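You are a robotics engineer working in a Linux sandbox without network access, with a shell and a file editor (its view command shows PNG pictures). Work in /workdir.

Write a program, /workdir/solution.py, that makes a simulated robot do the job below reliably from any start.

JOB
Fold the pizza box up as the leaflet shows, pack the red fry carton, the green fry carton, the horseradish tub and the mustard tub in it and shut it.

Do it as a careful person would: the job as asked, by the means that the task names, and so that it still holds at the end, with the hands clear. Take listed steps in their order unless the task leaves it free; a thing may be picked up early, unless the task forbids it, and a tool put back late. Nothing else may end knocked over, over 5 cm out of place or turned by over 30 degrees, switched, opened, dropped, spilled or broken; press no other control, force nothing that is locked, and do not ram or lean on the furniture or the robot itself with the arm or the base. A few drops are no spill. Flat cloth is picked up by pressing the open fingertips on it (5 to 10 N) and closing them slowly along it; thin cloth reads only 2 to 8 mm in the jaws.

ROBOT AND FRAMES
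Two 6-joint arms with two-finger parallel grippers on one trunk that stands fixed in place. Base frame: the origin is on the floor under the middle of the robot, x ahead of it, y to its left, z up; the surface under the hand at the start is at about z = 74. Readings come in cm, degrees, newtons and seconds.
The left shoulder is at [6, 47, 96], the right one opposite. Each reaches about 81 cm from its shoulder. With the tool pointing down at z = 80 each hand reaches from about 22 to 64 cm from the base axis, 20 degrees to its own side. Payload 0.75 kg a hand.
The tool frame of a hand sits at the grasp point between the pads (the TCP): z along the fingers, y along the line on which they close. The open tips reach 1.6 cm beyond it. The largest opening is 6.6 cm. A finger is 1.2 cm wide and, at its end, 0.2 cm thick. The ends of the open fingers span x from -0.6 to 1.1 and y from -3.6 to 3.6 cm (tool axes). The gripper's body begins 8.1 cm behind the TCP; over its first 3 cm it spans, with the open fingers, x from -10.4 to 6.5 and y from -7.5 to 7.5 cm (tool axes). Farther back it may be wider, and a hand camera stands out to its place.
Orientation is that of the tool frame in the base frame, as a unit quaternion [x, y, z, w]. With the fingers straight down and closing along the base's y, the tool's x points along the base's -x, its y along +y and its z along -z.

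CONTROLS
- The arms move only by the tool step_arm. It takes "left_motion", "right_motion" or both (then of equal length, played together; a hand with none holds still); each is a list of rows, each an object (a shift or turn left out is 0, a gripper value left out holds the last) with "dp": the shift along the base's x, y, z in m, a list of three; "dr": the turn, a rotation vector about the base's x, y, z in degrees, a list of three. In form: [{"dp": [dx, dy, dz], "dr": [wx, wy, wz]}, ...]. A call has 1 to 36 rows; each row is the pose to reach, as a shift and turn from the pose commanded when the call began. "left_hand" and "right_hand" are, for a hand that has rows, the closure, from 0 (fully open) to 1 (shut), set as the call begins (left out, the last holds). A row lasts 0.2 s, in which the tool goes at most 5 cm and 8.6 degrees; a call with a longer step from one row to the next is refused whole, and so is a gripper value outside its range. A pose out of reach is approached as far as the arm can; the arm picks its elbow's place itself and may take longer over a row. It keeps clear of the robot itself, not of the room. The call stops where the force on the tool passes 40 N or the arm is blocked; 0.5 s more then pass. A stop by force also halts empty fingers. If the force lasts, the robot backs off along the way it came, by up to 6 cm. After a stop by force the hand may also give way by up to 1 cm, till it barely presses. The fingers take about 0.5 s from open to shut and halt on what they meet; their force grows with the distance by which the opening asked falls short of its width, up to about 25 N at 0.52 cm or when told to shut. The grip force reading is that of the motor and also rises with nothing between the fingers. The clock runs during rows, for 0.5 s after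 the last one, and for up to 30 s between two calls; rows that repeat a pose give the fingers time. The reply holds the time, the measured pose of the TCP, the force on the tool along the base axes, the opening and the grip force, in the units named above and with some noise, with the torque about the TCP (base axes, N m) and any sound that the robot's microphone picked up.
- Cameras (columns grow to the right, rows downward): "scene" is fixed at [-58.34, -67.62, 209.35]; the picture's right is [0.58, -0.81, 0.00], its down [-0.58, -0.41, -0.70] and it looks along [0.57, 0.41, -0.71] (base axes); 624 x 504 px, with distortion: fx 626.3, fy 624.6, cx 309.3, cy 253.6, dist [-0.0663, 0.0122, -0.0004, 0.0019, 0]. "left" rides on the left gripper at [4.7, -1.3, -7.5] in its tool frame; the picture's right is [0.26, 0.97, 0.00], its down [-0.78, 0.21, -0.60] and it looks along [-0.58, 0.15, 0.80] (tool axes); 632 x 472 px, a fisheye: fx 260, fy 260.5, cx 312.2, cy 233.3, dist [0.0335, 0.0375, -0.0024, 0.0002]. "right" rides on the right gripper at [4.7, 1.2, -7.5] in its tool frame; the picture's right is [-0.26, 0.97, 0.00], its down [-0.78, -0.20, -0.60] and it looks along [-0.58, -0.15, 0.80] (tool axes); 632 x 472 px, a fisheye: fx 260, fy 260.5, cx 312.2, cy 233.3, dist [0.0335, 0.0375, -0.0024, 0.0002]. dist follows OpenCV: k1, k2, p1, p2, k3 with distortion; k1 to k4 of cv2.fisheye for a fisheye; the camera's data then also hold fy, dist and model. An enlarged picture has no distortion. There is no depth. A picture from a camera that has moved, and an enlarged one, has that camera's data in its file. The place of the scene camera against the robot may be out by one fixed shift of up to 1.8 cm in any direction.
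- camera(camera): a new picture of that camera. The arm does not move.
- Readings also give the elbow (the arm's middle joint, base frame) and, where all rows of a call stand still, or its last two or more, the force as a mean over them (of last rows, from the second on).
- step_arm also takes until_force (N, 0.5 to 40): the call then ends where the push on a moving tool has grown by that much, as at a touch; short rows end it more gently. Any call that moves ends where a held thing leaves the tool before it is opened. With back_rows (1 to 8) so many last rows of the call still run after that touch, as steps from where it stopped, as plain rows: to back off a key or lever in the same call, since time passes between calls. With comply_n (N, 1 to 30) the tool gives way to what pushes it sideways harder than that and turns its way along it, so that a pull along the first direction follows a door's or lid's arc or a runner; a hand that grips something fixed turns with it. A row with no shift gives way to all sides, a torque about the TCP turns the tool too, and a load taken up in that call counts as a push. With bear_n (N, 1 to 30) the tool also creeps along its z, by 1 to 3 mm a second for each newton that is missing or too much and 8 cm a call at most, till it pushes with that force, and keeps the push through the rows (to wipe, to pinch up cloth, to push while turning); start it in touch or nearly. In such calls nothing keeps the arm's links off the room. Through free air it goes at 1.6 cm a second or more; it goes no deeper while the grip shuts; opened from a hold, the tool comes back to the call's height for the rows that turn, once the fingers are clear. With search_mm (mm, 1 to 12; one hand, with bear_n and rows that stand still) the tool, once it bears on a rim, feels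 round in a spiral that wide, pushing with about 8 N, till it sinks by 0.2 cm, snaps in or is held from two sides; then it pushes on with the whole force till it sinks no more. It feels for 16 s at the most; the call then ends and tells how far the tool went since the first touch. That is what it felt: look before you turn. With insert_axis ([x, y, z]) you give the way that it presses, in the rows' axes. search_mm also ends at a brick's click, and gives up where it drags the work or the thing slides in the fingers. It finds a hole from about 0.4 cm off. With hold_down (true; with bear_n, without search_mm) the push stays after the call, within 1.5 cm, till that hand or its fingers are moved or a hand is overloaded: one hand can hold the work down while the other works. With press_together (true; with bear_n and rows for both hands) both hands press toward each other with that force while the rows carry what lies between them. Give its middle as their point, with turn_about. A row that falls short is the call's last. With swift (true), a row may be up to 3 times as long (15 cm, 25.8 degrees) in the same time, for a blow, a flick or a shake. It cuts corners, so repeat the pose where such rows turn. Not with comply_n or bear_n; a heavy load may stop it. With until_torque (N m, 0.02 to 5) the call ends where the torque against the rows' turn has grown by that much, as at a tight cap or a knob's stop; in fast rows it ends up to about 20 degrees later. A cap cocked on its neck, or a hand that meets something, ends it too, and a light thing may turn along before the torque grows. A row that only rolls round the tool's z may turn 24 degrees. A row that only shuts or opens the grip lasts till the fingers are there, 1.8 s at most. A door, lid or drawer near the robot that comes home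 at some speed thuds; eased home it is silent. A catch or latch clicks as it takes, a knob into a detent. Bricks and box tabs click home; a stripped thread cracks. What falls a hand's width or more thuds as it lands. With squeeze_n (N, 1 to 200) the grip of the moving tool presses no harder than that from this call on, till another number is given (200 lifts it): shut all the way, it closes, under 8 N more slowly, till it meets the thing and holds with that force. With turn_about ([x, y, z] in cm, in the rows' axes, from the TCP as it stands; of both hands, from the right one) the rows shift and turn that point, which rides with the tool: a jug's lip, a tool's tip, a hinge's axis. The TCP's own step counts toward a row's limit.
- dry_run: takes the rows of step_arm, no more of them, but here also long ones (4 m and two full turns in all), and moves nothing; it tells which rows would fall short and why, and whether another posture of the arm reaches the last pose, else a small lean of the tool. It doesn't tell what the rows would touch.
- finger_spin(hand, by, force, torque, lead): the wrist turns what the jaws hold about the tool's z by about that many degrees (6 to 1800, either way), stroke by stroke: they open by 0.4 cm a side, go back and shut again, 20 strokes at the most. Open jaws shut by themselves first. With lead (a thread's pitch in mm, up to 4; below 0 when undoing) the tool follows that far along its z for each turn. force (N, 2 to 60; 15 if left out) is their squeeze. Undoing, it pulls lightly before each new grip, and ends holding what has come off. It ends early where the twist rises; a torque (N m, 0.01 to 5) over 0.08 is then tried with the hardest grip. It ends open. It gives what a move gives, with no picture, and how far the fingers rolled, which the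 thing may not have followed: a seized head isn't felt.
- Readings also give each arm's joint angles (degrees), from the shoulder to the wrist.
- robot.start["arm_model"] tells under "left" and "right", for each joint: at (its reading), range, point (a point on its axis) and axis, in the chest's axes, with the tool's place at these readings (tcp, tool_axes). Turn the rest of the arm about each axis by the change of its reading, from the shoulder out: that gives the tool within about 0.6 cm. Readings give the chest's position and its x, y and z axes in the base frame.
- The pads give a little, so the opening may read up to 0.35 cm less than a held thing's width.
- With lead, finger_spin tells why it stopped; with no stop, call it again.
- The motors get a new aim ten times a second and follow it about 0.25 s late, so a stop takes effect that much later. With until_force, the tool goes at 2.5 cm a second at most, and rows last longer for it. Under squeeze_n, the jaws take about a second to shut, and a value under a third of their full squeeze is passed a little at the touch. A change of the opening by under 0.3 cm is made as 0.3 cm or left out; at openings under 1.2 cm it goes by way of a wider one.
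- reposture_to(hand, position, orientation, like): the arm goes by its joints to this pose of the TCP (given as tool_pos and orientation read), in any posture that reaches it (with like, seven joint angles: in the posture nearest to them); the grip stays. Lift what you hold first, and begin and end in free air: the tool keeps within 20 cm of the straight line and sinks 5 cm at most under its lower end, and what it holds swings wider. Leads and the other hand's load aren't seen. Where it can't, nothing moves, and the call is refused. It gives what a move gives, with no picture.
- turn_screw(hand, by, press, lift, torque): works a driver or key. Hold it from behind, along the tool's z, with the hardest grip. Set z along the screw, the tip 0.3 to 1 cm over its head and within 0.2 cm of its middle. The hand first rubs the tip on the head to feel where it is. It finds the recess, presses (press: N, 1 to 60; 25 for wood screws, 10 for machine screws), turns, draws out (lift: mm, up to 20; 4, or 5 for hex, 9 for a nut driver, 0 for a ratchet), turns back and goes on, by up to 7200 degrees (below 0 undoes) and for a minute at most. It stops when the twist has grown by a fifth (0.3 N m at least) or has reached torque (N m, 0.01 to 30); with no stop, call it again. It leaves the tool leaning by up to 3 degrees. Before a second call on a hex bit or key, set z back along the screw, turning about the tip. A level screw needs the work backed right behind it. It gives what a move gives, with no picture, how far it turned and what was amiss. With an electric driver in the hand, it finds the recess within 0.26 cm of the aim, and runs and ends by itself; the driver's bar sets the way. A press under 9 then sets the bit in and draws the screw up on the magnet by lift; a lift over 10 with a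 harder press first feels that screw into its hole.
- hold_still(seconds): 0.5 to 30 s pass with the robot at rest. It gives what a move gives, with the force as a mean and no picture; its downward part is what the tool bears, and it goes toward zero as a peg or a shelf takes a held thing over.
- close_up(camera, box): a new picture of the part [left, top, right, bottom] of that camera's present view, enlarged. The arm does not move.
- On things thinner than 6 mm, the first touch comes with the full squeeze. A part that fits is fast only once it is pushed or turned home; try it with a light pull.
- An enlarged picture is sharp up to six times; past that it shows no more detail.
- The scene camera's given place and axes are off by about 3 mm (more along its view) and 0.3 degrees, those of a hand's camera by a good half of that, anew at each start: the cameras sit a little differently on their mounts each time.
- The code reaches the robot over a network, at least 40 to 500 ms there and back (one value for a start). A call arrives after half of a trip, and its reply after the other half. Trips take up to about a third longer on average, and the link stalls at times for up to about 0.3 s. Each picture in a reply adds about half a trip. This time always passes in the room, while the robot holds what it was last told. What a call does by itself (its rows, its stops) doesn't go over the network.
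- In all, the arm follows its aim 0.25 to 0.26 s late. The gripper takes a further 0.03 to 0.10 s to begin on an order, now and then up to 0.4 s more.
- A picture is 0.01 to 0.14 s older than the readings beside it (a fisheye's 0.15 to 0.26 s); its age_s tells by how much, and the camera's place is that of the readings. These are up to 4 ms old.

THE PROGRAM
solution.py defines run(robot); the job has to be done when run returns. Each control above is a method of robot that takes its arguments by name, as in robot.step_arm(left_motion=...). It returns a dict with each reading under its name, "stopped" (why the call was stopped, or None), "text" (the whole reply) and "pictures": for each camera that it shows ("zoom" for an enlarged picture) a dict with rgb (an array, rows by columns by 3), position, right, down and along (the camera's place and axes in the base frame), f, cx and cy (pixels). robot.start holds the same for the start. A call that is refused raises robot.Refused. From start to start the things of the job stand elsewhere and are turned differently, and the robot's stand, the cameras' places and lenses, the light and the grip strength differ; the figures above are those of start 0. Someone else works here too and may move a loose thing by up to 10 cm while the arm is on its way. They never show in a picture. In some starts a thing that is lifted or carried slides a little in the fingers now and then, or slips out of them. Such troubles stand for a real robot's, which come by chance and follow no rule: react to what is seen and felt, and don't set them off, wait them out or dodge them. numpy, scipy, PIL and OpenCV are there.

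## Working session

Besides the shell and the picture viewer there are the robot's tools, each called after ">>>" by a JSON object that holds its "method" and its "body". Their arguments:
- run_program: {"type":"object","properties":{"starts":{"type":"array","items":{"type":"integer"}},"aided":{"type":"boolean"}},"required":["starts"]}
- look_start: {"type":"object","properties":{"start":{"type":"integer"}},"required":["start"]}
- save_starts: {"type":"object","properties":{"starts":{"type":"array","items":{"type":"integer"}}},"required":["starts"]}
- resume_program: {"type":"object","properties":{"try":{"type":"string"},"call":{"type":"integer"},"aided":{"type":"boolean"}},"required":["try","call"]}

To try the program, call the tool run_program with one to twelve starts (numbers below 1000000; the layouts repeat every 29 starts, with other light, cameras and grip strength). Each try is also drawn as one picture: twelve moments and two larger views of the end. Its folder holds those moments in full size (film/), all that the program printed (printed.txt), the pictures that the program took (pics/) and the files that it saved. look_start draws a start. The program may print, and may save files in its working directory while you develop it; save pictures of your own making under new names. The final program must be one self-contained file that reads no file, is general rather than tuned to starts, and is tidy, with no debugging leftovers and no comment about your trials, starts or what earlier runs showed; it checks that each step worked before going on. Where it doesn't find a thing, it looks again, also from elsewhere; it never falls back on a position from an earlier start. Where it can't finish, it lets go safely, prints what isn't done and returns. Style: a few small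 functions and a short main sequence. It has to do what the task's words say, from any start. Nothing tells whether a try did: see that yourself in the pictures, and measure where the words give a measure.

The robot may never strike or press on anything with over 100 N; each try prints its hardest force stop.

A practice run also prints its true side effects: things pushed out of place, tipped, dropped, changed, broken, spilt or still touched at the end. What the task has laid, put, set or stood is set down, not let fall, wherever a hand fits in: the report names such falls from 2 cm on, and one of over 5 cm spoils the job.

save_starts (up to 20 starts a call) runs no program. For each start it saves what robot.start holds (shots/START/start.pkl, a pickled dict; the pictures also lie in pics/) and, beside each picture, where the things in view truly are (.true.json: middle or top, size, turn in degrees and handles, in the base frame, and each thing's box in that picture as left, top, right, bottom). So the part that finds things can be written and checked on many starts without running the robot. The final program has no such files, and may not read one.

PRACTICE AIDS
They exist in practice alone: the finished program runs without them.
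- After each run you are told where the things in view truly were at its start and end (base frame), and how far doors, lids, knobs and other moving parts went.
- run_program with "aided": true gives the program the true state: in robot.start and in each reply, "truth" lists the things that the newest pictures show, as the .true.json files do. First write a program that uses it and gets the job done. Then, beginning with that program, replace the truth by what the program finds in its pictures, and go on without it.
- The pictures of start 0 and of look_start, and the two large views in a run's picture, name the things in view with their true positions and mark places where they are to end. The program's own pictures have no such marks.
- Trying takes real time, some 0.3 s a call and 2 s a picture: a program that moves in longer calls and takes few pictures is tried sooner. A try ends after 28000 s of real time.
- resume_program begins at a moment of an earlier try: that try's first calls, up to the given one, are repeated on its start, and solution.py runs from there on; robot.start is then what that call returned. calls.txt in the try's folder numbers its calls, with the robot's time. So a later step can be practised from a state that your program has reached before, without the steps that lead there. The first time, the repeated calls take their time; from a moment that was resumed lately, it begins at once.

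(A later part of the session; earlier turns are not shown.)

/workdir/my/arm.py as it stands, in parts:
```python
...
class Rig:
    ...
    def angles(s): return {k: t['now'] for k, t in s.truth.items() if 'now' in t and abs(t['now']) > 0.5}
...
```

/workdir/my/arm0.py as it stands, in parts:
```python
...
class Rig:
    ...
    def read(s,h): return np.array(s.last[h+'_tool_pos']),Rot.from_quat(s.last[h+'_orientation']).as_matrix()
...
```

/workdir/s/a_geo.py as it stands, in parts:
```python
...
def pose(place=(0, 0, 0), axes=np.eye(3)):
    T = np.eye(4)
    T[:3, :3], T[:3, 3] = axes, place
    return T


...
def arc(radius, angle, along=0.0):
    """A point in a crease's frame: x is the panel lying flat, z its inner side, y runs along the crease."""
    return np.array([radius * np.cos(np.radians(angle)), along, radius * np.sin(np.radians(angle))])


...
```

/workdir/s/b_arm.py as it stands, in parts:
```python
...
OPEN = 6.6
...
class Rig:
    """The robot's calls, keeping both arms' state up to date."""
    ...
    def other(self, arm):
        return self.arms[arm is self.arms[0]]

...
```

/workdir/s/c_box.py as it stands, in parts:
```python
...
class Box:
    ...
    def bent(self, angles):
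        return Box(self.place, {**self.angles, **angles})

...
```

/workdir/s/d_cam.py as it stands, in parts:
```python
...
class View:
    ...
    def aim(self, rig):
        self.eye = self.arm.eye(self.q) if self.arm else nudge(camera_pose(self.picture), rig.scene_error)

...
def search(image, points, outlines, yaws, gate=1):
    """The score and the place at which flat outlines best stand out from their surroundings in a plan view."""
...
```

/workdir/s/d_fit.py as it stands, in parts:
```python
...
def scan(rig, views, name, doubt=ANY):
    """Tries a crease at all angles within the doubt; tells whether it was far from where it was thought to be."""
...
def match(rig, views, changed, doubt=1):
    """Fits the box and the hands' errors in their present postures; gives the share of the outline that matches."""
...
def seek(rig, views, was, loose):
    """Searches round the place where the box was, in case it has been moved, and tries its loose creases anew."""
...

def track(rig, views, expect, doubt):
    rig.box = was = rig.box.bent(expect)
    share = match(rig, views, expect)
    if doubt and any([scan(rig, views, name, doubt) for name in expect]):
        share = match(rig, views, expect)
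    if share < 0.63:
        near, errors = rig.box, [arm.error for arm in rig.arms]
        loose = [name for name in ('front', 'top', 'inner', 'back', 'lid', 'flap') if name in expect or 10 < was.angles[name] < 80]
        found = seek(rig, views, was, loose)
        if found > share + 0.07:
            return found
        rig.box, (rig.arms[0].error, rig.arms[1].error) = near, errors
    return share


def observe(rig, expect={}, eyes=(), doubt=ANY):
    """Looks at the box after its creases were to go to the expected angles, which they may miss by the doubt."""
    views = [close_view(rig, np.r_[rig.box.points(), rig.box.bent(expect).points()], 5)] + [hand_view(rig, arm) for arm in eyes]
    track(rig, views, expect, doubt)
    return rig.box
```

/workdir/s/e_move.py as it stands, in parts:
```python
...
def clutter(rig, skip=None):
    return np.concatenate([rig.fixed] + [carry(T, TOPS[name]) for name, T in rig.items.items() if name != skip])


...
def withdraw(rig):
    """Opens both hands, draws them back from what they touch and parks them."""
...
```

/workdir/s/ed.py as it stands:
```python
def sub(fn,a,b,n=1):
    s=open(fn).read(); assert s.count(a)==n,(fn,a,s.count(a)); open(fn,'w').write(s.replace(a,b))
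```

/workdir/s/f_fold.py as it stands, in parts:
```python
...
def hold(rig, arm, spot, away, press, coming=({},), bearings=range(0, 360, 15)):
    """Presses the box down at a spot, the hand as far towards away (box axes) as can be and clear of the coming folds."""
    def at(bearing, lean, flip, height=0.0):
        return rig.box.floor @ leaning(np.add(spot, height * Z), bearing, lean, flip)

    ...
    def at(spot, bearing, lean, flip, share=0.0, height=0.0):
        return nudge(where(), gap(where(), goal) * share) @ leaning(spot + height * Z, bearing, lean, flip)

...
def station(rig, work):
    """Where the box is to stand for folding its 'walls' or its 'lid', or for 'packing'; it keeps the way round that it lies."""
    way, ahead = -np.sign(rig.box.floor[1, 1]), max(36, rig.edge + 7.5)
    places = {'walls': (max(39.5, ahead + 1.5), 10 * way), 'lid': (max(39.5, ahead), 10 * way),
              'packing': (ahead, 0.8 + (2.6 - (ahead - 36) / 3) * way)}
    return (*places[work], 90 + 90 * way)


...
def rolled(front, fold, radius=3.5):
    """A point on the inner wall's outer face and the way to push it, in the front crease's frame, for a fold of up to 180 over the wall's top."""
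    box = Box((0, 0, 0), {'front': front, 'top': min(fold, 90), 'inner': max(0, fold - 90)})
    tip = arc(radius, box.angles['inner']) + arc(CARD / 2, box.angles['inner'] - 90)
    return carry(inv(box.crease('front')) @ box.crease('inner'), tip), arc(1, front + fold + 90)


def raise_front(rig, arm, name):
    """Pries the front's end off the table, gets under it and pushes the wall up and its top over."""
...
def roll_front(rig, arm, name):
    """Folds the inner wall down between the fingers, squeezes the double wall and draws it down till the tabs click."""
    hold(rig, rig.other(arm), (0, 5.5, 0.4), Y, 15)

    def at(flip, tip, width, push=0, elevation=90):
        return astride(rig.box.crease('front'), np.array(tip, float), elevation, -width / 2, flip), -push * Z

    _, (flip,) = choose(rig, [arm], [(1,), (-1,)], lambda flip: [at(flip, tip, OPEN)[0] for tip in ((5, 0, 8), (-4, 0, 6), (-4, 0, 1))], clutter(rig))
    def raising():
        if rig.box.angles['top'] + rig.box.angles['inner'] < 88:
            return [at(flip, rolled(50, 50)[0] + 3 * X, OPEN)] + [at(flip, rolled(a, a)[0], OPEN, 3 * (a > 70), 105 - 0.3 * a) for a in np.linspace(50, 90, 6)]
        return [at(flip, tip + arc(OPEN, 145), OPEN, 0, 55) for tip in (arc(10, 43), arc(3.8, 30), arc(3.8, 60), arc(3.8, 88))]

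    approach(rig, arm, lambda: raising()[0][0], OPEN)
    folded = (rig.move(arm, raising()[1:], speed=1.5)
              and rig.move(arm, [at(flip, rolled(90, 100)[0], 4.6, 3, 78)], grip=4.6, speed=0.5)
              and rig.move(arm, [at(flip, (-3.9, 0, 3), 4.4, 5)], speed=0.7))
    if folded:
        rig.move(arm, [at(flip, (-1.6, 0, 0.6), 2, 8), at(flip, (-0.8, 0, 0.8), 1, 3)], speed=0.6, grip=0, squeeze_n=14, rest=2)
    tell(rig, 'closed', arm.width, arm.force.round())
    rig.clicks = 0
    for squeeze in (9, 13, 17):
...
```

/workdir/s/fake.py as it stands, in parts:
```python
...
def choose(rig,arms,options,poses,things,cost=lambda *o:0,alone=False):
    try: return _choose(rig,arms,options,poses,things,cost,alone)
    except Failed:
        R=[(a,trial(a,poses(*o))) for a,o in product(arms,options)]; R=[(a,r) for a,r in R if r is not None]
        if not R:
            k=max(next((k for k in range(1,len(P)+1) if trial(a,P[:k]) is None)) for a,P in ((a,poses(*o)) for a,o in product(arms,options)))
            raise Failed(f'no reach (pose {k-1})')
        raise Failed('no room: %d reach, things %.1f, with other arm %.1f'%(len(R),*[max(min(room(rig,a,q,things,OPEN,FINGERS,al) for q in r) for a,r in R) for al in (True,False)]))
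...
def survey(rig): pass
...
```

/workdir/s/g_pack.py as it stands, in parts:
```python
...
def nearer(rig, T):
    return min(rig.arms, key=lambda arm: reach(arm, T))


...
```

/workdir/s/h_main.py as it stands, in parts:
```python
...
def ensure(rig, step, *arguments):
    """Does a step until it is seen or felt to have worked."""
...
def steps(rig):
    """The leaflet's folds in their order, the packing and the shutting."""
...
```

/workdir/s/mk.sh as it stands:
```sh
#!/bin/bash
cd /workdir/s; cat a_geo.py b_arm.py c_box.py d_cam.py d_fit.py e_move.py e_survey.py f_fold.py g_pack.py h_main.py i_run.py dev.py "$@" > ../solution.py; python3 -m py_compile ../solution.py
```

```bash
cd /workdir/runs; for r in 086_start149 086_start153; do echo == $r; sed -n '/-- [0-9]* pack red/,/DONE pack green/p' $r/res.txt | cut -c1-170 | head -42; done; for r in 086_start146 086_start164 086_start165 086_start172; do echo == $r; grep -B3 -A4 STOP $r/res.txt | cut -c1-150; done
```

```text
== 086_start149
-- 358 pack red fry carton
slide left (array([0. , 0. , 0.4]), 30, 0, -1)
[371 687s] dragged | 36.1 4.7 74.1 -172.0  back=32
slide left (array([0. , 0. , 0.4]), 30, 0, -1)
[382 703s] dragged | 35.6 3.2 74.1 -171.0 
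find red fry carton 0.69 [ 39.3 -34.1  80. ]
   true [39.6, -29.8, 75.2]  in box [ 1.21 33.22  0.  ] off [-0.3 -4.3  2. ] 
[386 714s] NOT DONE pack red fry carton | 35.6 3.2 74.1 -171.0  lid=-2
find red fry carton 0.69 [ 39.9 -29.7  78. ]
   true [39.6, -29.8, 75.2]  in box [ 1.21 33.22  0.  ] off [0.3 0.1 0. ] 
[389 717s] NOT DONE pack red fry carton | 35.6 3.2 74.1 -171.0 
slide left (array([0. , 0. , 0.4]), 15, 0, -1)
[401 738s] dragged | 39.3 9.4 74.1 -172.0 
room red fry carton [ 39.9 -29.7] [ 39.9 -36.7]
find red fry carton 0.9 [ 39.9 -29.7  78. ]
   true [39.6, -29.8, 75.2]  in box [ 5.16 38.86  0.  ] off [0.3 0.1 0. ] 
transfer red fry carton (0, 0, 0, -1) [ 39.84 -35.21  79.05]
[409 758s] gripped 5.11 | 39.3 9.4 74.1 -172.0 
[410 760s] over 5.11 | 39.3 9.4 74.1 -172.0 
slipped red fry carton 0.72 [-0. -0.  0.] 1.0117836054886456e-13
find red fry carton 0.93 [ 39.9 -36.5  78. ]
   true [39.7, -36.6, 75.2]  in box [ 6.01 45.61  0.  ] off [0.2 0.1 0. ] 
[417 768s] set down | 39.3 9.4 74.1 -172.0 
slide left (array([0. , 0. , 0.4]), 30, 0, -1)
[428 789s] dragged | 36.3 3.4 74.1 -170.0 
find red fry carton 0.9 [ 40.1 -36.5  78. ]
   true [39.7, -36.6, 75.2]  in box [ 3.6  39.98  0.  ] off [0.4 0.1 0. ] 
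transfer red fry carton (0, 0, 0, -1) [38.03 -9.08 96.55]
[435 808s] gripped 5.04 | 36.3 3.4 74.1 -170.0 
[437 817s] over 4.86 | 36.3 3.4 74.1 -170.0 
slipped red fry carton 0.74 [0.45 0.   0.  ] 0.44237705813795064
find red fry carton 0.92 [37.09  0.5  10.  ]
   true [37.0, 0.4, 75.5]  in box [-0.17  3.08  0.3 ] off [0.09 0.1  0.  ] 
[449 831s] set down | 36.3 3.4 74.1 -170.0 
shove (10, -1)
find red fry carton 0.81 [38.26 -2.28 10.  ]
   true [37.7, -2.7, 75.5]  in box [-0.34  6.15  0.3 ] off [0.56 0.42 0.  ] 
[463 852s] shoved | 36.3 3.3 74.1 -170.0  BE+=92 BE-=93
[463 852s] DONE pack red fry carton | 36.3 3.3 74.1 -170.0 
-- 463 pack green fry carton
room green fry carton [ 68.5 -24.5] [ 58.38 -30.94]
slide right (array([0. , 0. , 2.4]), 300, 30, -1)
== 086_start153
-- 449 pack red fry carton
slide right (array([0. , 0. , 0.4]), 150, 0, -1)
[462 885s] dragged | 36.3 -2.7 74.1 -7.0  back=33
find red fry carton 0.8 [41.9 47.5 -2. ]
   true [42.8, 47.4, 75.2]  in box [ 0.35 50.52  0.  ] off [-0.9  0.1 -2. ] 
[466 894s] NOT DONE pack red fry carton | 36.3 -2.7 74.1 -7.0  lid=-2
find red fry carton 0.91 [42.9 47.5  0. ]
   true [42.8, 47.4, 75.2]  in box [ 0.35 50.52  0.  ] off [0.1 0.1 0. ] 
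find red fry carton 0.91 [43.1 47.5  0. ]
   true [42.8, 47.4, 75.2]  in box [ 0.35 50.52  0.  ] off [0.3 0.1 0. ] 
transfer red fry carton (0, 0, 0, 1) [38.63 12.36 96.55]
[475 908s] gripped 5.07 | 36.3 -2.7 74.1 -7.0 
[477 917s] over 5.07 | 36.3 -2.7 74.1 -7.0 
  seen off 483 [0.11 0.04 0.46] 0.63
slipped red fry carton 0.71 [-0.15  0.15  0.  ] -0.16524516814946272
find red fry carton 0.9 [ 36.58   0.48 174.  ]
   true [36.5, 0.5, 75.5]  in box [-0.19  3.2   0.3 ] off [ 0.08 -0.02 -0.  ] 
[490 940s] set down | 36.3 -2.7 74.1 -7.0 
shove (10, -1)
find red fry carton 0.8 [ 37.14   3.62 174.  ]
   true [36.9, 3.6, 75.5]  in box [-0.17  6.33  0.3 ] off [0.24 0.02 1.  ] 
[504 964s] shoved | 36.3 -2.7 74.1 -7.0  BE+=92 BE-=92
[504 964s] DONE pack red fry carton | 36.3 -2.7 74.1 -7.0 
-- 504 pack green fry carton
room green fry carton [ 67.  -23.5] [ 56.  -26.5]
slide right (array([-3. ,  0. ,  2.4]), 195, 20, -1)
find green fry carton 0.65 [ 67.2 -23.5  16. ]
   true [67.2, -23.6, 75.2]  in box [ 33.22 -16.98   0.  ] off [0.  0.1 0. ] 
find green fry carton 0.66 [ 56.2 -26.5  16. ]
   true [56.0, -26.7, 75.2]  in box [ 22.48 -21.42   0.  ] off [0.2 0.2 0. ] 
find green fry carton 0.91 [ 56.2 -26.5  16. ]
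   true [56.0, -26.7, 75.2]  in box [ 22.48 -21.42   0.  ] off [0.2 0.2 0. ] 
transfer green fry carton (0, 0, 0, 1) [41.55 -9.32 84.05]
[521 995s] gripped 4.96 | 36.3 -2.7 74.1 -7.0 
[522 1000s] over 4.96 | 36.3 -2.7 74.1 -7.0 
  seen off 527 [0.12 0.   0.57] 0.69
slipped green fry carton 0.75 [ 0.75 -0.15  0.  ] 0.7617386115034999
find green fry carton 0.92 [ 35.91  -3.39 174.  ]
   true [35.8, -3.3, 75.5]  in box [-0.42 -0.66  0.3 ] off [ 0.11 -0.09  0.  ] 
[534 1015s] set down | 36.3 -2.7 74.1 -7.0 
shove (10, -1)
find green fry carton 0.62 [ 36.1   -1.76 174.  ]
== 086_start146
[275 494s] pushed 16 2.52 [ 0. -5. 18.] | 39.3 11.1 74.1 -177.0  top=93
[276 496s] pushed 23 2.53 [-4. -2. 22.] | 39.3 11.1 74.1 -176.0  inner=70
[277 497s] pushed 30 2.53 [ 3. -7. 30.] | 39.3 11.2 74.1 -176.0 
STOP stopped in row 2 (left hand): the held thing left the tool; the commanded pose is now the measured one
[280 503s] squeezed 0.83 [-1.  4. -5.] | 39.6 11.1 74.4 -178.0 1 top=70 inner=110
TEXT heard: click, click
[281 505s] pushed 16 0.87 [ 4. -3. 15.] | 39.6 11.1 74.1 -178.0  top=80 inner=100
[286 510s] DONE roll_front inner | 39.5 11.2 74.1 -178.0 
--
[332 586s] taken 5.53 | 39.6 11.2 74.1 -178.0 
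[337 592s] pried False | 39.6 11.2 74.1 -178.0 
[345 603s] taken 5.47 | 39.6 11.2 74.1 -178.0  flap=2
STOP stopped in row 2 (left hand): the force on the tool passed its limit at 40 N (the readings are from after the 
hold (240, 15, 1)
[361 623s] pried True | 39.6 11.2 74.1 -178.0  flap=21
lid sweep (-1, -10)
[371 652s] DONE raise_lid back | 39.6 11.2 74.1 -178.0  back=91
== 086_start164
[289 530s] pushed 23 2.27 [ 5. -8. 22.] | 41.2 9.9 74.1 -178.0 
[290 532s] pushed 30 2.41 [ 4. -8. 23.] | 41.2 9.9 74.1 -178.0  top=90 inner=73
[291 534s] pushed 37 2.33 [ 4. -7. 27.] | 41.1 9.9 74.1 -178.0  top=86 inner=78
STOP stopped in row 2 (left hand): the held thing left the tool; the commanded pose is now the measured one
[294 540s] squeezed 0.87 [ 1.  1. -9.] | 41.4 9.8 74.7 -179.0 3 top=70 inner=110 back=3
[295 542s] pushed 16 0.85 [-1.  0.  7.] | 41.1 10.1 74.1 -179.0  top=75 inner=106 back=-0
[298 546s] squeezed 0.85 [-6.  6.  4.] | 41.6 9.1 74.3 -178.0 1 top=77 inner=104
TEXT heard: click, click
== 086_start165
hold (90, 25, 1)
panel ('side', 1) (-5, 1, 0)
[111 222s] taken 5.56 | 39.0 9.9 74.1 176.0 
STOP stopped in row 10 (left hand): the force on the tool passed its limit at 40 N (the readings are from after the
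hold (90, 25, 1)
[124 240s] pried False | 39.2 9.9 74.1 176.0  S+=4
[133 253s] taken 5.59 | 39.2 9.9 74.1 176.0 
[140 264s] pried True | 39.3 9.8 74.1 175.0  S+=20
--
-- 320 raise_lid back
lid pry (0, -1, 0)
[328 649s] taken 5.83 | 38.6 10.6 74.1 -179.0 
STOP stopped in row 3 (right hand): the held thing left the tool; the commanded pose is now the measured one
hold (240, 15, 1)
[344 673s] pried True | 38.7 11.1 74.1 -178.0  flap=22
lid sweep (-1, -10)
[354 703s] DONE raise_lid back | 38.7 11.1 74.1 -178.0  back=91
== 086_start172
lid pry (0, -1, 0)
  seen off 258 [-0.37  0.51  0.61] 0.88
[262 500s] taken 5.66 | 40.1 9.8 74.1 179.0 
STOP stopped in row 2 (right hand): the force on the tool passed its limit at 56 N (the readings are from after the
  seen off 268 [-0.34  0.51  0.62] 0.87
hold (240, 15, 1)
  seen off 274 [-0.34  0.51  0.63] 0.87
[277 518s] pried False | 40.1 9.8 74.1 179.0  inner=98 flap=3
```

```bash
cd /workdir/s; cp -r /workdir/s /workdir/s_bak_1930; cat > /tmp/e.py <<'E'
from ed import sub
sub('d_fit.py','''def track(rig, views, expect, doubt):
    rig.box = was = rig.box.bent(expect)
    share = match(rig, views, expect)
    if doubt and any([scan(rig, views, name, doubt) for name in expect]):
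        share = match(rig, views, expect)
    if share < 0.63:
        near, errors = rig.box, [arm.error for arm in rig.arms]
        loose = [name for name in ('front', 'top', 'inner', 'back', 'lid', 'flap') if name in expect or 10 < was.angles[name] < 80]
        found = seek(rig, views, was, loose)
        if found > share + 0.07:
            return found
        rig.box, (rig.arms[0].error, rig.arms[1].error) = near, errors
    return share
''','''def track(rig, views, expect, doubt):
    """Fits the box as it is expected to be, and takes another reading of the views only where they bear it out."""
    def rescan():
        return match(rig, views, expect) if any([scan(rig, views, name, doubt) for name in expect]) else share

    def better(attempt, margin):
        box, errors = rig.box, [arm.error for arm in rig.arms]
        found = attempt()
        if found > share + margin:
            return found
        rig.box, (rig.arms[0].error, rig.arms[1].error) = box, errors
        for view in views:
            view.aim(rig)
        return share

    rig.box = was = rig.box.bent(expect)
    share = match(rig, views, expect)
    if doubt:
        share = better(rescan, -0.02)
    if share < 0.63:
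        loose = [name for name in ('front', 'top', 'inner', 'back', 'lid', 'flap') if name in expect or 10 < was.angles[name] < 80]
        share = better(lambda: seek(rig, views, was, loose), 0.07)
    return share
''')
sub('f_fold.py','''    _, (flip,) = choose(rig, [arm], [(1,), (-1,)], lambda flip: [at(flip, tip, OPEN)[0] for tip in ((5, 0, 8), (-4, 0, 6), (-4, 0, 1))], clutter(rig))
    def raising():
        if rig.box.angles['top'] + rig.box.angles['inner'] < 88:
            return [at(flip, rolled(50, 50)[0] + 3 * X, OPEN)] + [at(flip, rolled(a, a)[0], OPEN, 3 * (a > 70), 105 - 0.3 * a) for a in np.linspace(50, 90, 6)]
        return [at(flip, tip + arc(OPEN, 145), OPEN, 0, 55) for tip in (arc(10, 43), arc(3.8, 30), arc(3.8, 60), arc(3.8, 88))]

''','''    def raising():
        """The wall is pushed up by its inner wall while that still stands up, else by itself."""
        front = rig.box.angles['front']
        if rig.box.angles['top'] + rig.box.angles['inner'] > 88 and front > 30:
            return [at(flip, tip + arc(OPEN, 145), OPEN, 0, 55) for tip in (arc(10, 43), arc(3.8, 30), arc(3.8, 60), arc(3.8, 88))]
        tips = {angle: rolled(angle, max(angle, 45))[0] for angle in range(18, 91, 8) if angle > min(front - 3, 45)}
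        return [at(flip, tips[min(tips)] + 3 * X, OPEN)] + [at(flip, tip, OPEN, 3 * (a > 70), 105 - 0.3 * a) for a, tip in tips.items()]

    _, (flip,) = choose(rig, [arm], [(1,), (-1,)], lambda flip: [at(flip, tip, OPEN)[0] for tip in ((5, 0, 8), (-4, 0, 6), (-4, 0, 1))], clutter(rig))
''')
E
python3 /tmp/e.py; grep -h 'DONE raise_front' -B1 ../runs/08[4-6]_*/res.txt | grep 'seen off'; cat fake.py
```

```text
  seen off 236 [0.47 0.38 0.07] 0.87
  seen off 224 [-0.29  0.23 -0.61] 0.81 BE- -23/-40
  seen off 255 [ 0.34 -0.47 -0.36] 0.64 BE+ -20/-37 BE- -23/-40
  seen off 260 [ 0.86  0.04 -0.34] 0.93
  seen off 261 [-0.23  0.17  0.39] 0.78 top 35/44 inner 23/14
  seen off 254 [ 0.03 -0.02  0.11] 0.81 BE+ -15/-1
  seen off 244 [-0.14 -0.07  0.41] 0.72 inner 23/15
  seen off 227 [ 0.28  0.48 -0.47] 0.81
  seen off 268 [-0.27 -0.12 -0.08] 0.82 BE+ -18/-1
  seen off 237 [-0.86  0.19 -0.07] 0.86
  seen off 247 [ 0.16 -0.71  0.26] 0.74
  seen off 203 [-0.03 -0.17 -0.19] 0.89 top 38/46
  seen off 205 [-0.7   0.05  0.6 ] 0.89
  seen off 210 [ 0.48 -0.62 -0.12] 0.61 front 37/46 top 89/43
  seen off 238 [-0.68 -0.07 -0.39] 0.80 BE- -22/-3
  seen off 272 [-0.05  0.27  0.19] 0.91 top 33/41 inner 23/13 BE- -23/-7
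  seen off 204 [-0.36  0.43  0.19] 0.89 top 39/46 inner 24/14
"""Offline stand-in: perfect arm, box that does what is expected."""
exec(open('/workdir/s/lib.py').read())
import traceback
class Fake:
    class Refused(Exception): pass
    def __init__(s,n): s.start=start(n); s.clock=0; s.rig=None; s.n=0; s.truth={}
    def reply(s):
        r={'stopped':None,'text':'click','clock':s.clock}; s.n+=1
        for a in s.rig.arms:
            q=np.zeros(7); q[JOINTS]=a.goal; r[a.name+'_joint angles']=q; r[a.name+'_wrist_force']=[0,0,0]; r[a.name+'_finger_gap']=a.width
        return r
    def step_arm(s,**k):
        for a in s.rig.arms:
            if a.name+'_hand' in k: a.width={11:5.9,10:5.05}.get(k.get('squeeze_n'),OPEN*(1-k[a.name+'_hand']))
            if k.get(a.name+'_hand')==1: a.width=max(a.width,0.8 if sys._getframe(3).f_code.co_name in ('crimp','roll_front') else 0.2)
            if sys._getframe(3).f_code.co_name=='fold_ear' and a.width>5: a.width=0.2
            rows=k.get(a.name+'_motion')
            if rows: n=len(rows)
        s.clock+=0.2*n+0.8; return s.reply()
    def hold_still(s,seconds): s.clock+=seconds; return s.reply()
    def reposture_to(s,**k): return s.reply()
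def slipped(*a): return np.zeros(3)
def observe(rig,expect={},eyes=(),doubt=0):
    rig.box=rig.box.bent(expect); return rig.box
def locate(*a): pass
def tell(rig,tag,*a):
    if tag=='TROUBLE' or tag=='NOT DONE' and (a[0]!='clear_away' or LOG.count('again')>2): raise Stop(a)
    if tag=='NOT DONE': LOG.append('again')
class Stop(Exception): pass
def save(*a): pass
LOG=[]
def say(*a):
    LOG.append(' '.join(map(str,a)))
Rig.note=_note
_choose=choose
def choose(rig,arms,options,poses,things,cost=lambda *o:0,alone=False):
    try: return _choose(rig,arms,options,poses,things,cost,alone)
    except Failed:
        R=[(a,trial(a,poses(*o))) for a,o in product(arms,options)]; R=[(a,r) for a,r in R if r is not None]
        if not R:
            k=max(next((k for k in range(1,len(P)+1) if trial(a,P[:k]) is None)) for a,P in ((a,poses(*o)) for a,o in product(arms,options)))
            raise Failed(f'no reach (pose {k-1})')
        raise Failed('no room: %d reach, things %.1f, with other arm %.1f'%(len(R),*[max(min(room(rig,a,q,things,OPEN,FINGERS,al) for q in r) for a,r in R) for al in (True,False)]))
def prepared(n):
    f=Fake(n); rig=Rig(f); f.rig=rig; T=things(n); b=T['pizza box']; f.truth=T
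    rig.box=Box((*b['centre'][:2],b['yaw']))
    for name in KINDS: rig.items[name]=trueitem(rig,name)
    fn=f'/tmp/chart{n}.pkl'
    if not os.path.exists(fn):
        rig.arms[0].error,rig.arms[1].error,rig.scene_error=pickle.load(open('/tmp/cal.pkl','rb'))[n]
        V=[View(rig,rig.scene)]+[View(rig,f.start['pictures'][a.name],a) for a in rig.arms]; _chart(rig,V)
        pickle.dump((rig.edge,rig.fixed,rig.barred),open(fn,'wb'))
    rig.edge,rig.fixed,rig.barred=pickle.load(open(fn,'rb'))
    for a in rig.arms: a.error=np.zeros(15)
    global hand_view,overview,close_view,fit
    hand_view=close_view=fit=lambda *a,**k:None; overview=lambda rig:[]
    calibrate(rig,[])
    for a in rig.arms: park(rig,a)
    return rig
def where(e): return [(x.name,x.lineno) for x in traceback.extract_tb(e.__traceback__) if x.name not in ('<module>','ensure','job','work')]
def survey(rig): pass
def peek(*a): pass
def work(rig):
    global Rig
    keep=Rig; Rig=lambda robot: rig
    try: job(rig.robot)
    finally: Rig=keep
if __name__=='__main__':
  for n in map(int,[a for a in sys.argv[1:] if a!='-v']):
    t=time.time(); LOG.clear(); rig=prepared(n)
    try: work(rig); out=f'ok {rig.robot.clock:.0f}s {rig.robot.n} calls'
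    except Stop as e: out=f'FAILED {e} {[l for l in LOG if l[:2]=="--"][-1:]}'
    if '-v' in sys.argv: print('\n'.join(LOG))
    print(n,'edge',rig.edge,out,[l[5:8]+('!' if l.endswith('False') else '%.0f'%np.linalg.norm(np.diff(np.array(re.findall(r'-?[\d.]+',l),float).reshape(2,2),axis=0))) for l in LOG if l[:4]=='room'],'cpu',round(time.time()-t),flush=True)Traceback (most recent call last):
  File "/tmp/e.py", line 1, in <module>
    from ed import sub
ModuleNotFoundError: No module named 'ed'
```

```bash
cd /workdir/s; export PYTHONPATH=/workdir/s; python3 /tmp/e.py; cat > /tmp/e2.py <<'E'
from ed import sub
sub('f_fold.py','''    """Folds the inner wall down between the fingers, squeezes the double wall and draws it down till the tabs click."""
    hold(rig, rig.other(arm), (0, 5.5, 0.4), Y, 15)
''','''    """Folds the inner wall down between the fingers, squeezes the double wall and draws it down till the tabs click."""
    if rig.box.angles['front'] < 15 and not raise_front(rig, arm, 'front'):
        return False
    hold(rig, rig.other(arm), (0, 5.5, 0.4), Y, 15)
''')
open('i_run.py','w').write('''def label(step):
    name = step[-1] if isinstance(step[-1], str) else ('left ', 'right ')[step[-1][1] > 0] + step[-1][0]
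    return f"{step[0].__name__.replace('_', ' ')} ({name})"


def run(robot):
    rig, left = Rig(robot), None
    try:
        survey(rig)
        rig.front, rig.station = nearer(rig, rig.box.floor @ pose(-40 * Y)), station(rig, 'walls')
        left = steps(rig)
        while left:
            ensure(rig, *left[0])
            left.pop(0)
    except (Failed, robot.Refused, ValueError) as error:
        print(f'Stopped: {error}. Not done:', ', '.join(map(label, left)) if left else 'the whole job')
    withdraw(rig)
''')
E
python3 /tmp/e2.py; tail -c 200 h_main.py | cat -A | tail -5; grep -n -E '\b(say|tell)\(' a_geo.py b_arm.py c_box.py d_*.py e_*.py f_fold.py g_pack.py h_main.py i_run.py | wc -l; python3 -c "import pyflakes" ; python3 -c "import pycodestyle"
```

```text
            (fold_flap, back, 'flap'),$
            *[(pack, name) for name in KINDS],$
            (shut, back, 'lid')]$
$
$
46Traceback (most recent call last):
  File "<string>", line 1, in <module>
    import pyflakes
ModuleNotFoundError: No module named 'pyflakes'
Traceback (most recent call last):
  File "<string>", line 1, in <module>
    import pycodestyle
ModuleNotFoundError: No module named 'pycodestyle'
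```

```bash
cd /workdir/s; cat > final.py <<'E'
"""Builds the final file (default /workdir/final.py) from the sources, without the logging calls."""
import ast,re,sys,collections
src=''.join(open(f'/workdir/s/{f}.py').read().rstrip('\n')+'\n\n\n' for f in ('a_geo','b_arm','c_box','d_cam','d_fit','e_move','e_survey','f_fold','g_pack','h_main','i_run'))
src=''.join(l for l in src.splitlines(True) if not re.match(r'\s*(say|tell)\(',l)).rstrip('\n')+'\n'
assert not re.search(r'\b(say|tell)\(',src)
tree=ast.parse(src); out=sys.argv[1] if sys.argv[1:] else '/workdir/my/final.py'; open(out,'w').write(src)
loads=collections.Counter(n.id for n in ast.walk(tree) if isinstance(n,ast.Name) and isinstance(n.ctx,ast.Load)); attrs=collections.Counter(n.attr for n in ast.walk(tree) if isinstance(n,ast.Attribute) and isinstance(n.ctx,ast.Load))
for n in ast.walk(tree):
    if isinstance(n,(ast.FunctionDef,ast.ClassDef)) and not loads[n.name]+attrs[n.name] and n.name not in ('run','__init__'): print('unused',n.name)
    if isinstance(n,ast.alias) and not loads[n.asname or n.name]: print('unused import',n.name)
    if isinstance(n,ast.Attribute) and isinstance(n.ctx,ast.Store) and not attrs[n.attr]: print('unused attr',n.attr)
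    if isinstance(n,ast.FunctionDef):
        L={m.id for m in ast.walk(n) if isinstance(m,ast.Name) and isinstance(m.ctx,ast.Load)}
        for v in {m.id for m in ast.walk(n) if isinstance(m,ast.Name) and isinstance(m.ctx,ast.Store)}|{a.arg for a in n.args.args}:
            if v not in L and v!='_': print('unused in',n.name,v)
for n in tree.body:
    if isinstance(n,ast.Assign):
        for m in ast.walk(n):
            if isinstance(m,ast.Name) and isinstance(m.ctx,ast.Store) and not loads[m.id]: print('unused global',m.id)
L=src.split('\n'); print(len(L),'lines; over 140:',sum(len(l)>140 for l in L),'max',max(map(len,L)))
print('longest functions',sorted(((n.end_lineno-n.lineno+1,n.name) for n in ast.walk(tree) if isinstance(n,ast.FunctionDef)),reverse=True)[:8])
E
python3 final.py; awk 'length>140{print FNR": "$0}' /workdir/my/final.py
```

```text
unused in roll_front name
1687 lines; over 140: 23 max 169
longest functions [(46, 'roll_front'), (37, 'shut'), (35, 'raise_side'), (28, 'transfer'), (27, 'fit'), (26, 'travel'), (25, 'pry'), (24, 'play')]
171:         return np.r_[self.spheres(self.q), np.c_[np.linspace(self.shoulder - 15 * Z, self.shoulder, 4), [6] * 4], np.c_[np.linspace(self.shoulder, elbow, 9), [4.5] * 9]]
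240:                 options[arm.name + '_motion'] = [{'dp': (d[:3] / 100).tolist(), 'dr': d[3:].tolist()} for d in (gap(arm.sent, T) for T in poses)]
264:                 self.note(self.robot.reposture_to(hand=arm.name, position=T[:3, 3].tolist(), orientation=Rotation.from_matrix(T[:3, :3]).as_quat().tolist()))
306:     PANELS['side', _s] = ('floor', (9.15 * _s, 0), X * _s, [(x * _s, y) for x, y in [(9.15, -9.4), (14.47, -9.4), (14.47, 9.4), (9.15, 9.4)]])
463:                     cv2.circle(seen, tuple(pixel.astype(int).tolist()), int(self.picture['f'] * (radius + 0.1 + distance / 150) / distance), 0, -1)
597:         where, folds, rig.arms[0].error, rig.arms[1].error, rig.scene_error = np.split(values, np.cumsum([len(part) for part in parts[:-1]]))
634:     return (inside * view.evidence('box')[::2, ::2]).sum() * (2 * np.linalg.norm(box.floor[:3, 3] - view.eye[:3, 3]) / view.picture['f']) ** 2
644:     lines = view.pixels(points[own, None] + (across / np.linalg.norm(across, axis=1)[:, None])[:, None] * np.linspace(-0.45, 0.45, 10)[:, None])
941:     leaflet = carry(standing(*search(pale, points, [foot], range(-24, 25, 2), (points[..., 0] > 50) & (np.abs(points[..., 1]) < 30))[1]), LEAFLET)
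985:     _, option = choose(rig, [arm], list(product(bearings, (15, 25, 35, 45, 55), SIGNS)), lambda *o: [at(*o), at(*o, 7)], things, cost, alone=True)
1093:         return [prying(rig.box.crease(name, along), inset, flip, tilt, level) for level in (130, 88.5)] + [at(along, flip, tilt, arc(WALL, a)) for a in (90, 150)]
1111:     rig.move(arm, [at(*option, arc(WALL - 0.7, angle)) for angle in np.linspace(130, 75, 5)] + [at(*option, np.array([1.5, 0, 7]))], speed=1.5)
1147:     """A point on the inner wall's outer face and the way to push it, in the front crease's frame, for a fold of up to 180 over the wall's top."""
1163:     _, option = choose(rig, [arm], list(product(SIGNS, range(-20, 21, 10))), lambda *o: poses(*o)[::2], around(rig), lambda flip, tilt: abs(tilt) / 10)
1192:     _, (flip,) = choose(rig, [arm], [(1,), (-1,)], lambda flip: [at(flip, tip, OPEN)[0] for tip in ((5, 0, 8), (-4, 0, 6), (-4, 0, 1))], clutter(rig))
1235:     _, option = choose(rig, [arm], list(product(range(0, 360, 30), (0, 10, 20, 30, 40, 50), SIGNS)), lambda *o: [at(*o, a)[0] for a in (start, 60, 157)],
1262:     _, option = choose(rig, [arm], list(product(SIGNS, range(-40, 41, 10))), lambda *o: poses(*o)[::2], clutter(rig), lambda flip, tilt: abs(tilt) / 10)
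1279:     _, option = choose(rig, [arm], list(product(SIGNS, tilts, alongs)), lambda *o: [at(*o, start, 4)] + [at(*o, a) for a in np.linspace(start, top, 4)],
1297:         return [at(*option, *stop) for stop in ((135, 5.4, 1.3, -1.7, 6), (135, 5.4, 1.3, -1.7), (135, 5.4, 1.4, -0.5), (157, 3.7, 3.3, -0.5))]
1299:     _, option = choose(rig, [arm], list(product(SIGNS, (25, 15, 5, 0))), poses, np.r_[clutter(rig), carry(rig.box.frames['flap'], SHEETS['flap'])],
1451:         if all(card.query(carry(T, load))[0].min() > 0.5 for T in way[:8]) and all(tree.query(carry(T, load))[0].min() > 1.8 for T in way[7:]):
1551:         price = np.linalg.norm(shifts, axis=1) / 12 + abs(yaw) / 200 - np.minimum(ease, 2.5) / 2 - np.minimum(np.minimum(apart, clear), 2.75) \
1599:     _, option = choose(rig, [arm], list(product((10, 15, 5, 20), SIGNS)), lambda *o: [at(*o, start[1] - 1, 7), at(*o, start[1] - 1), at(*o, to)],
```

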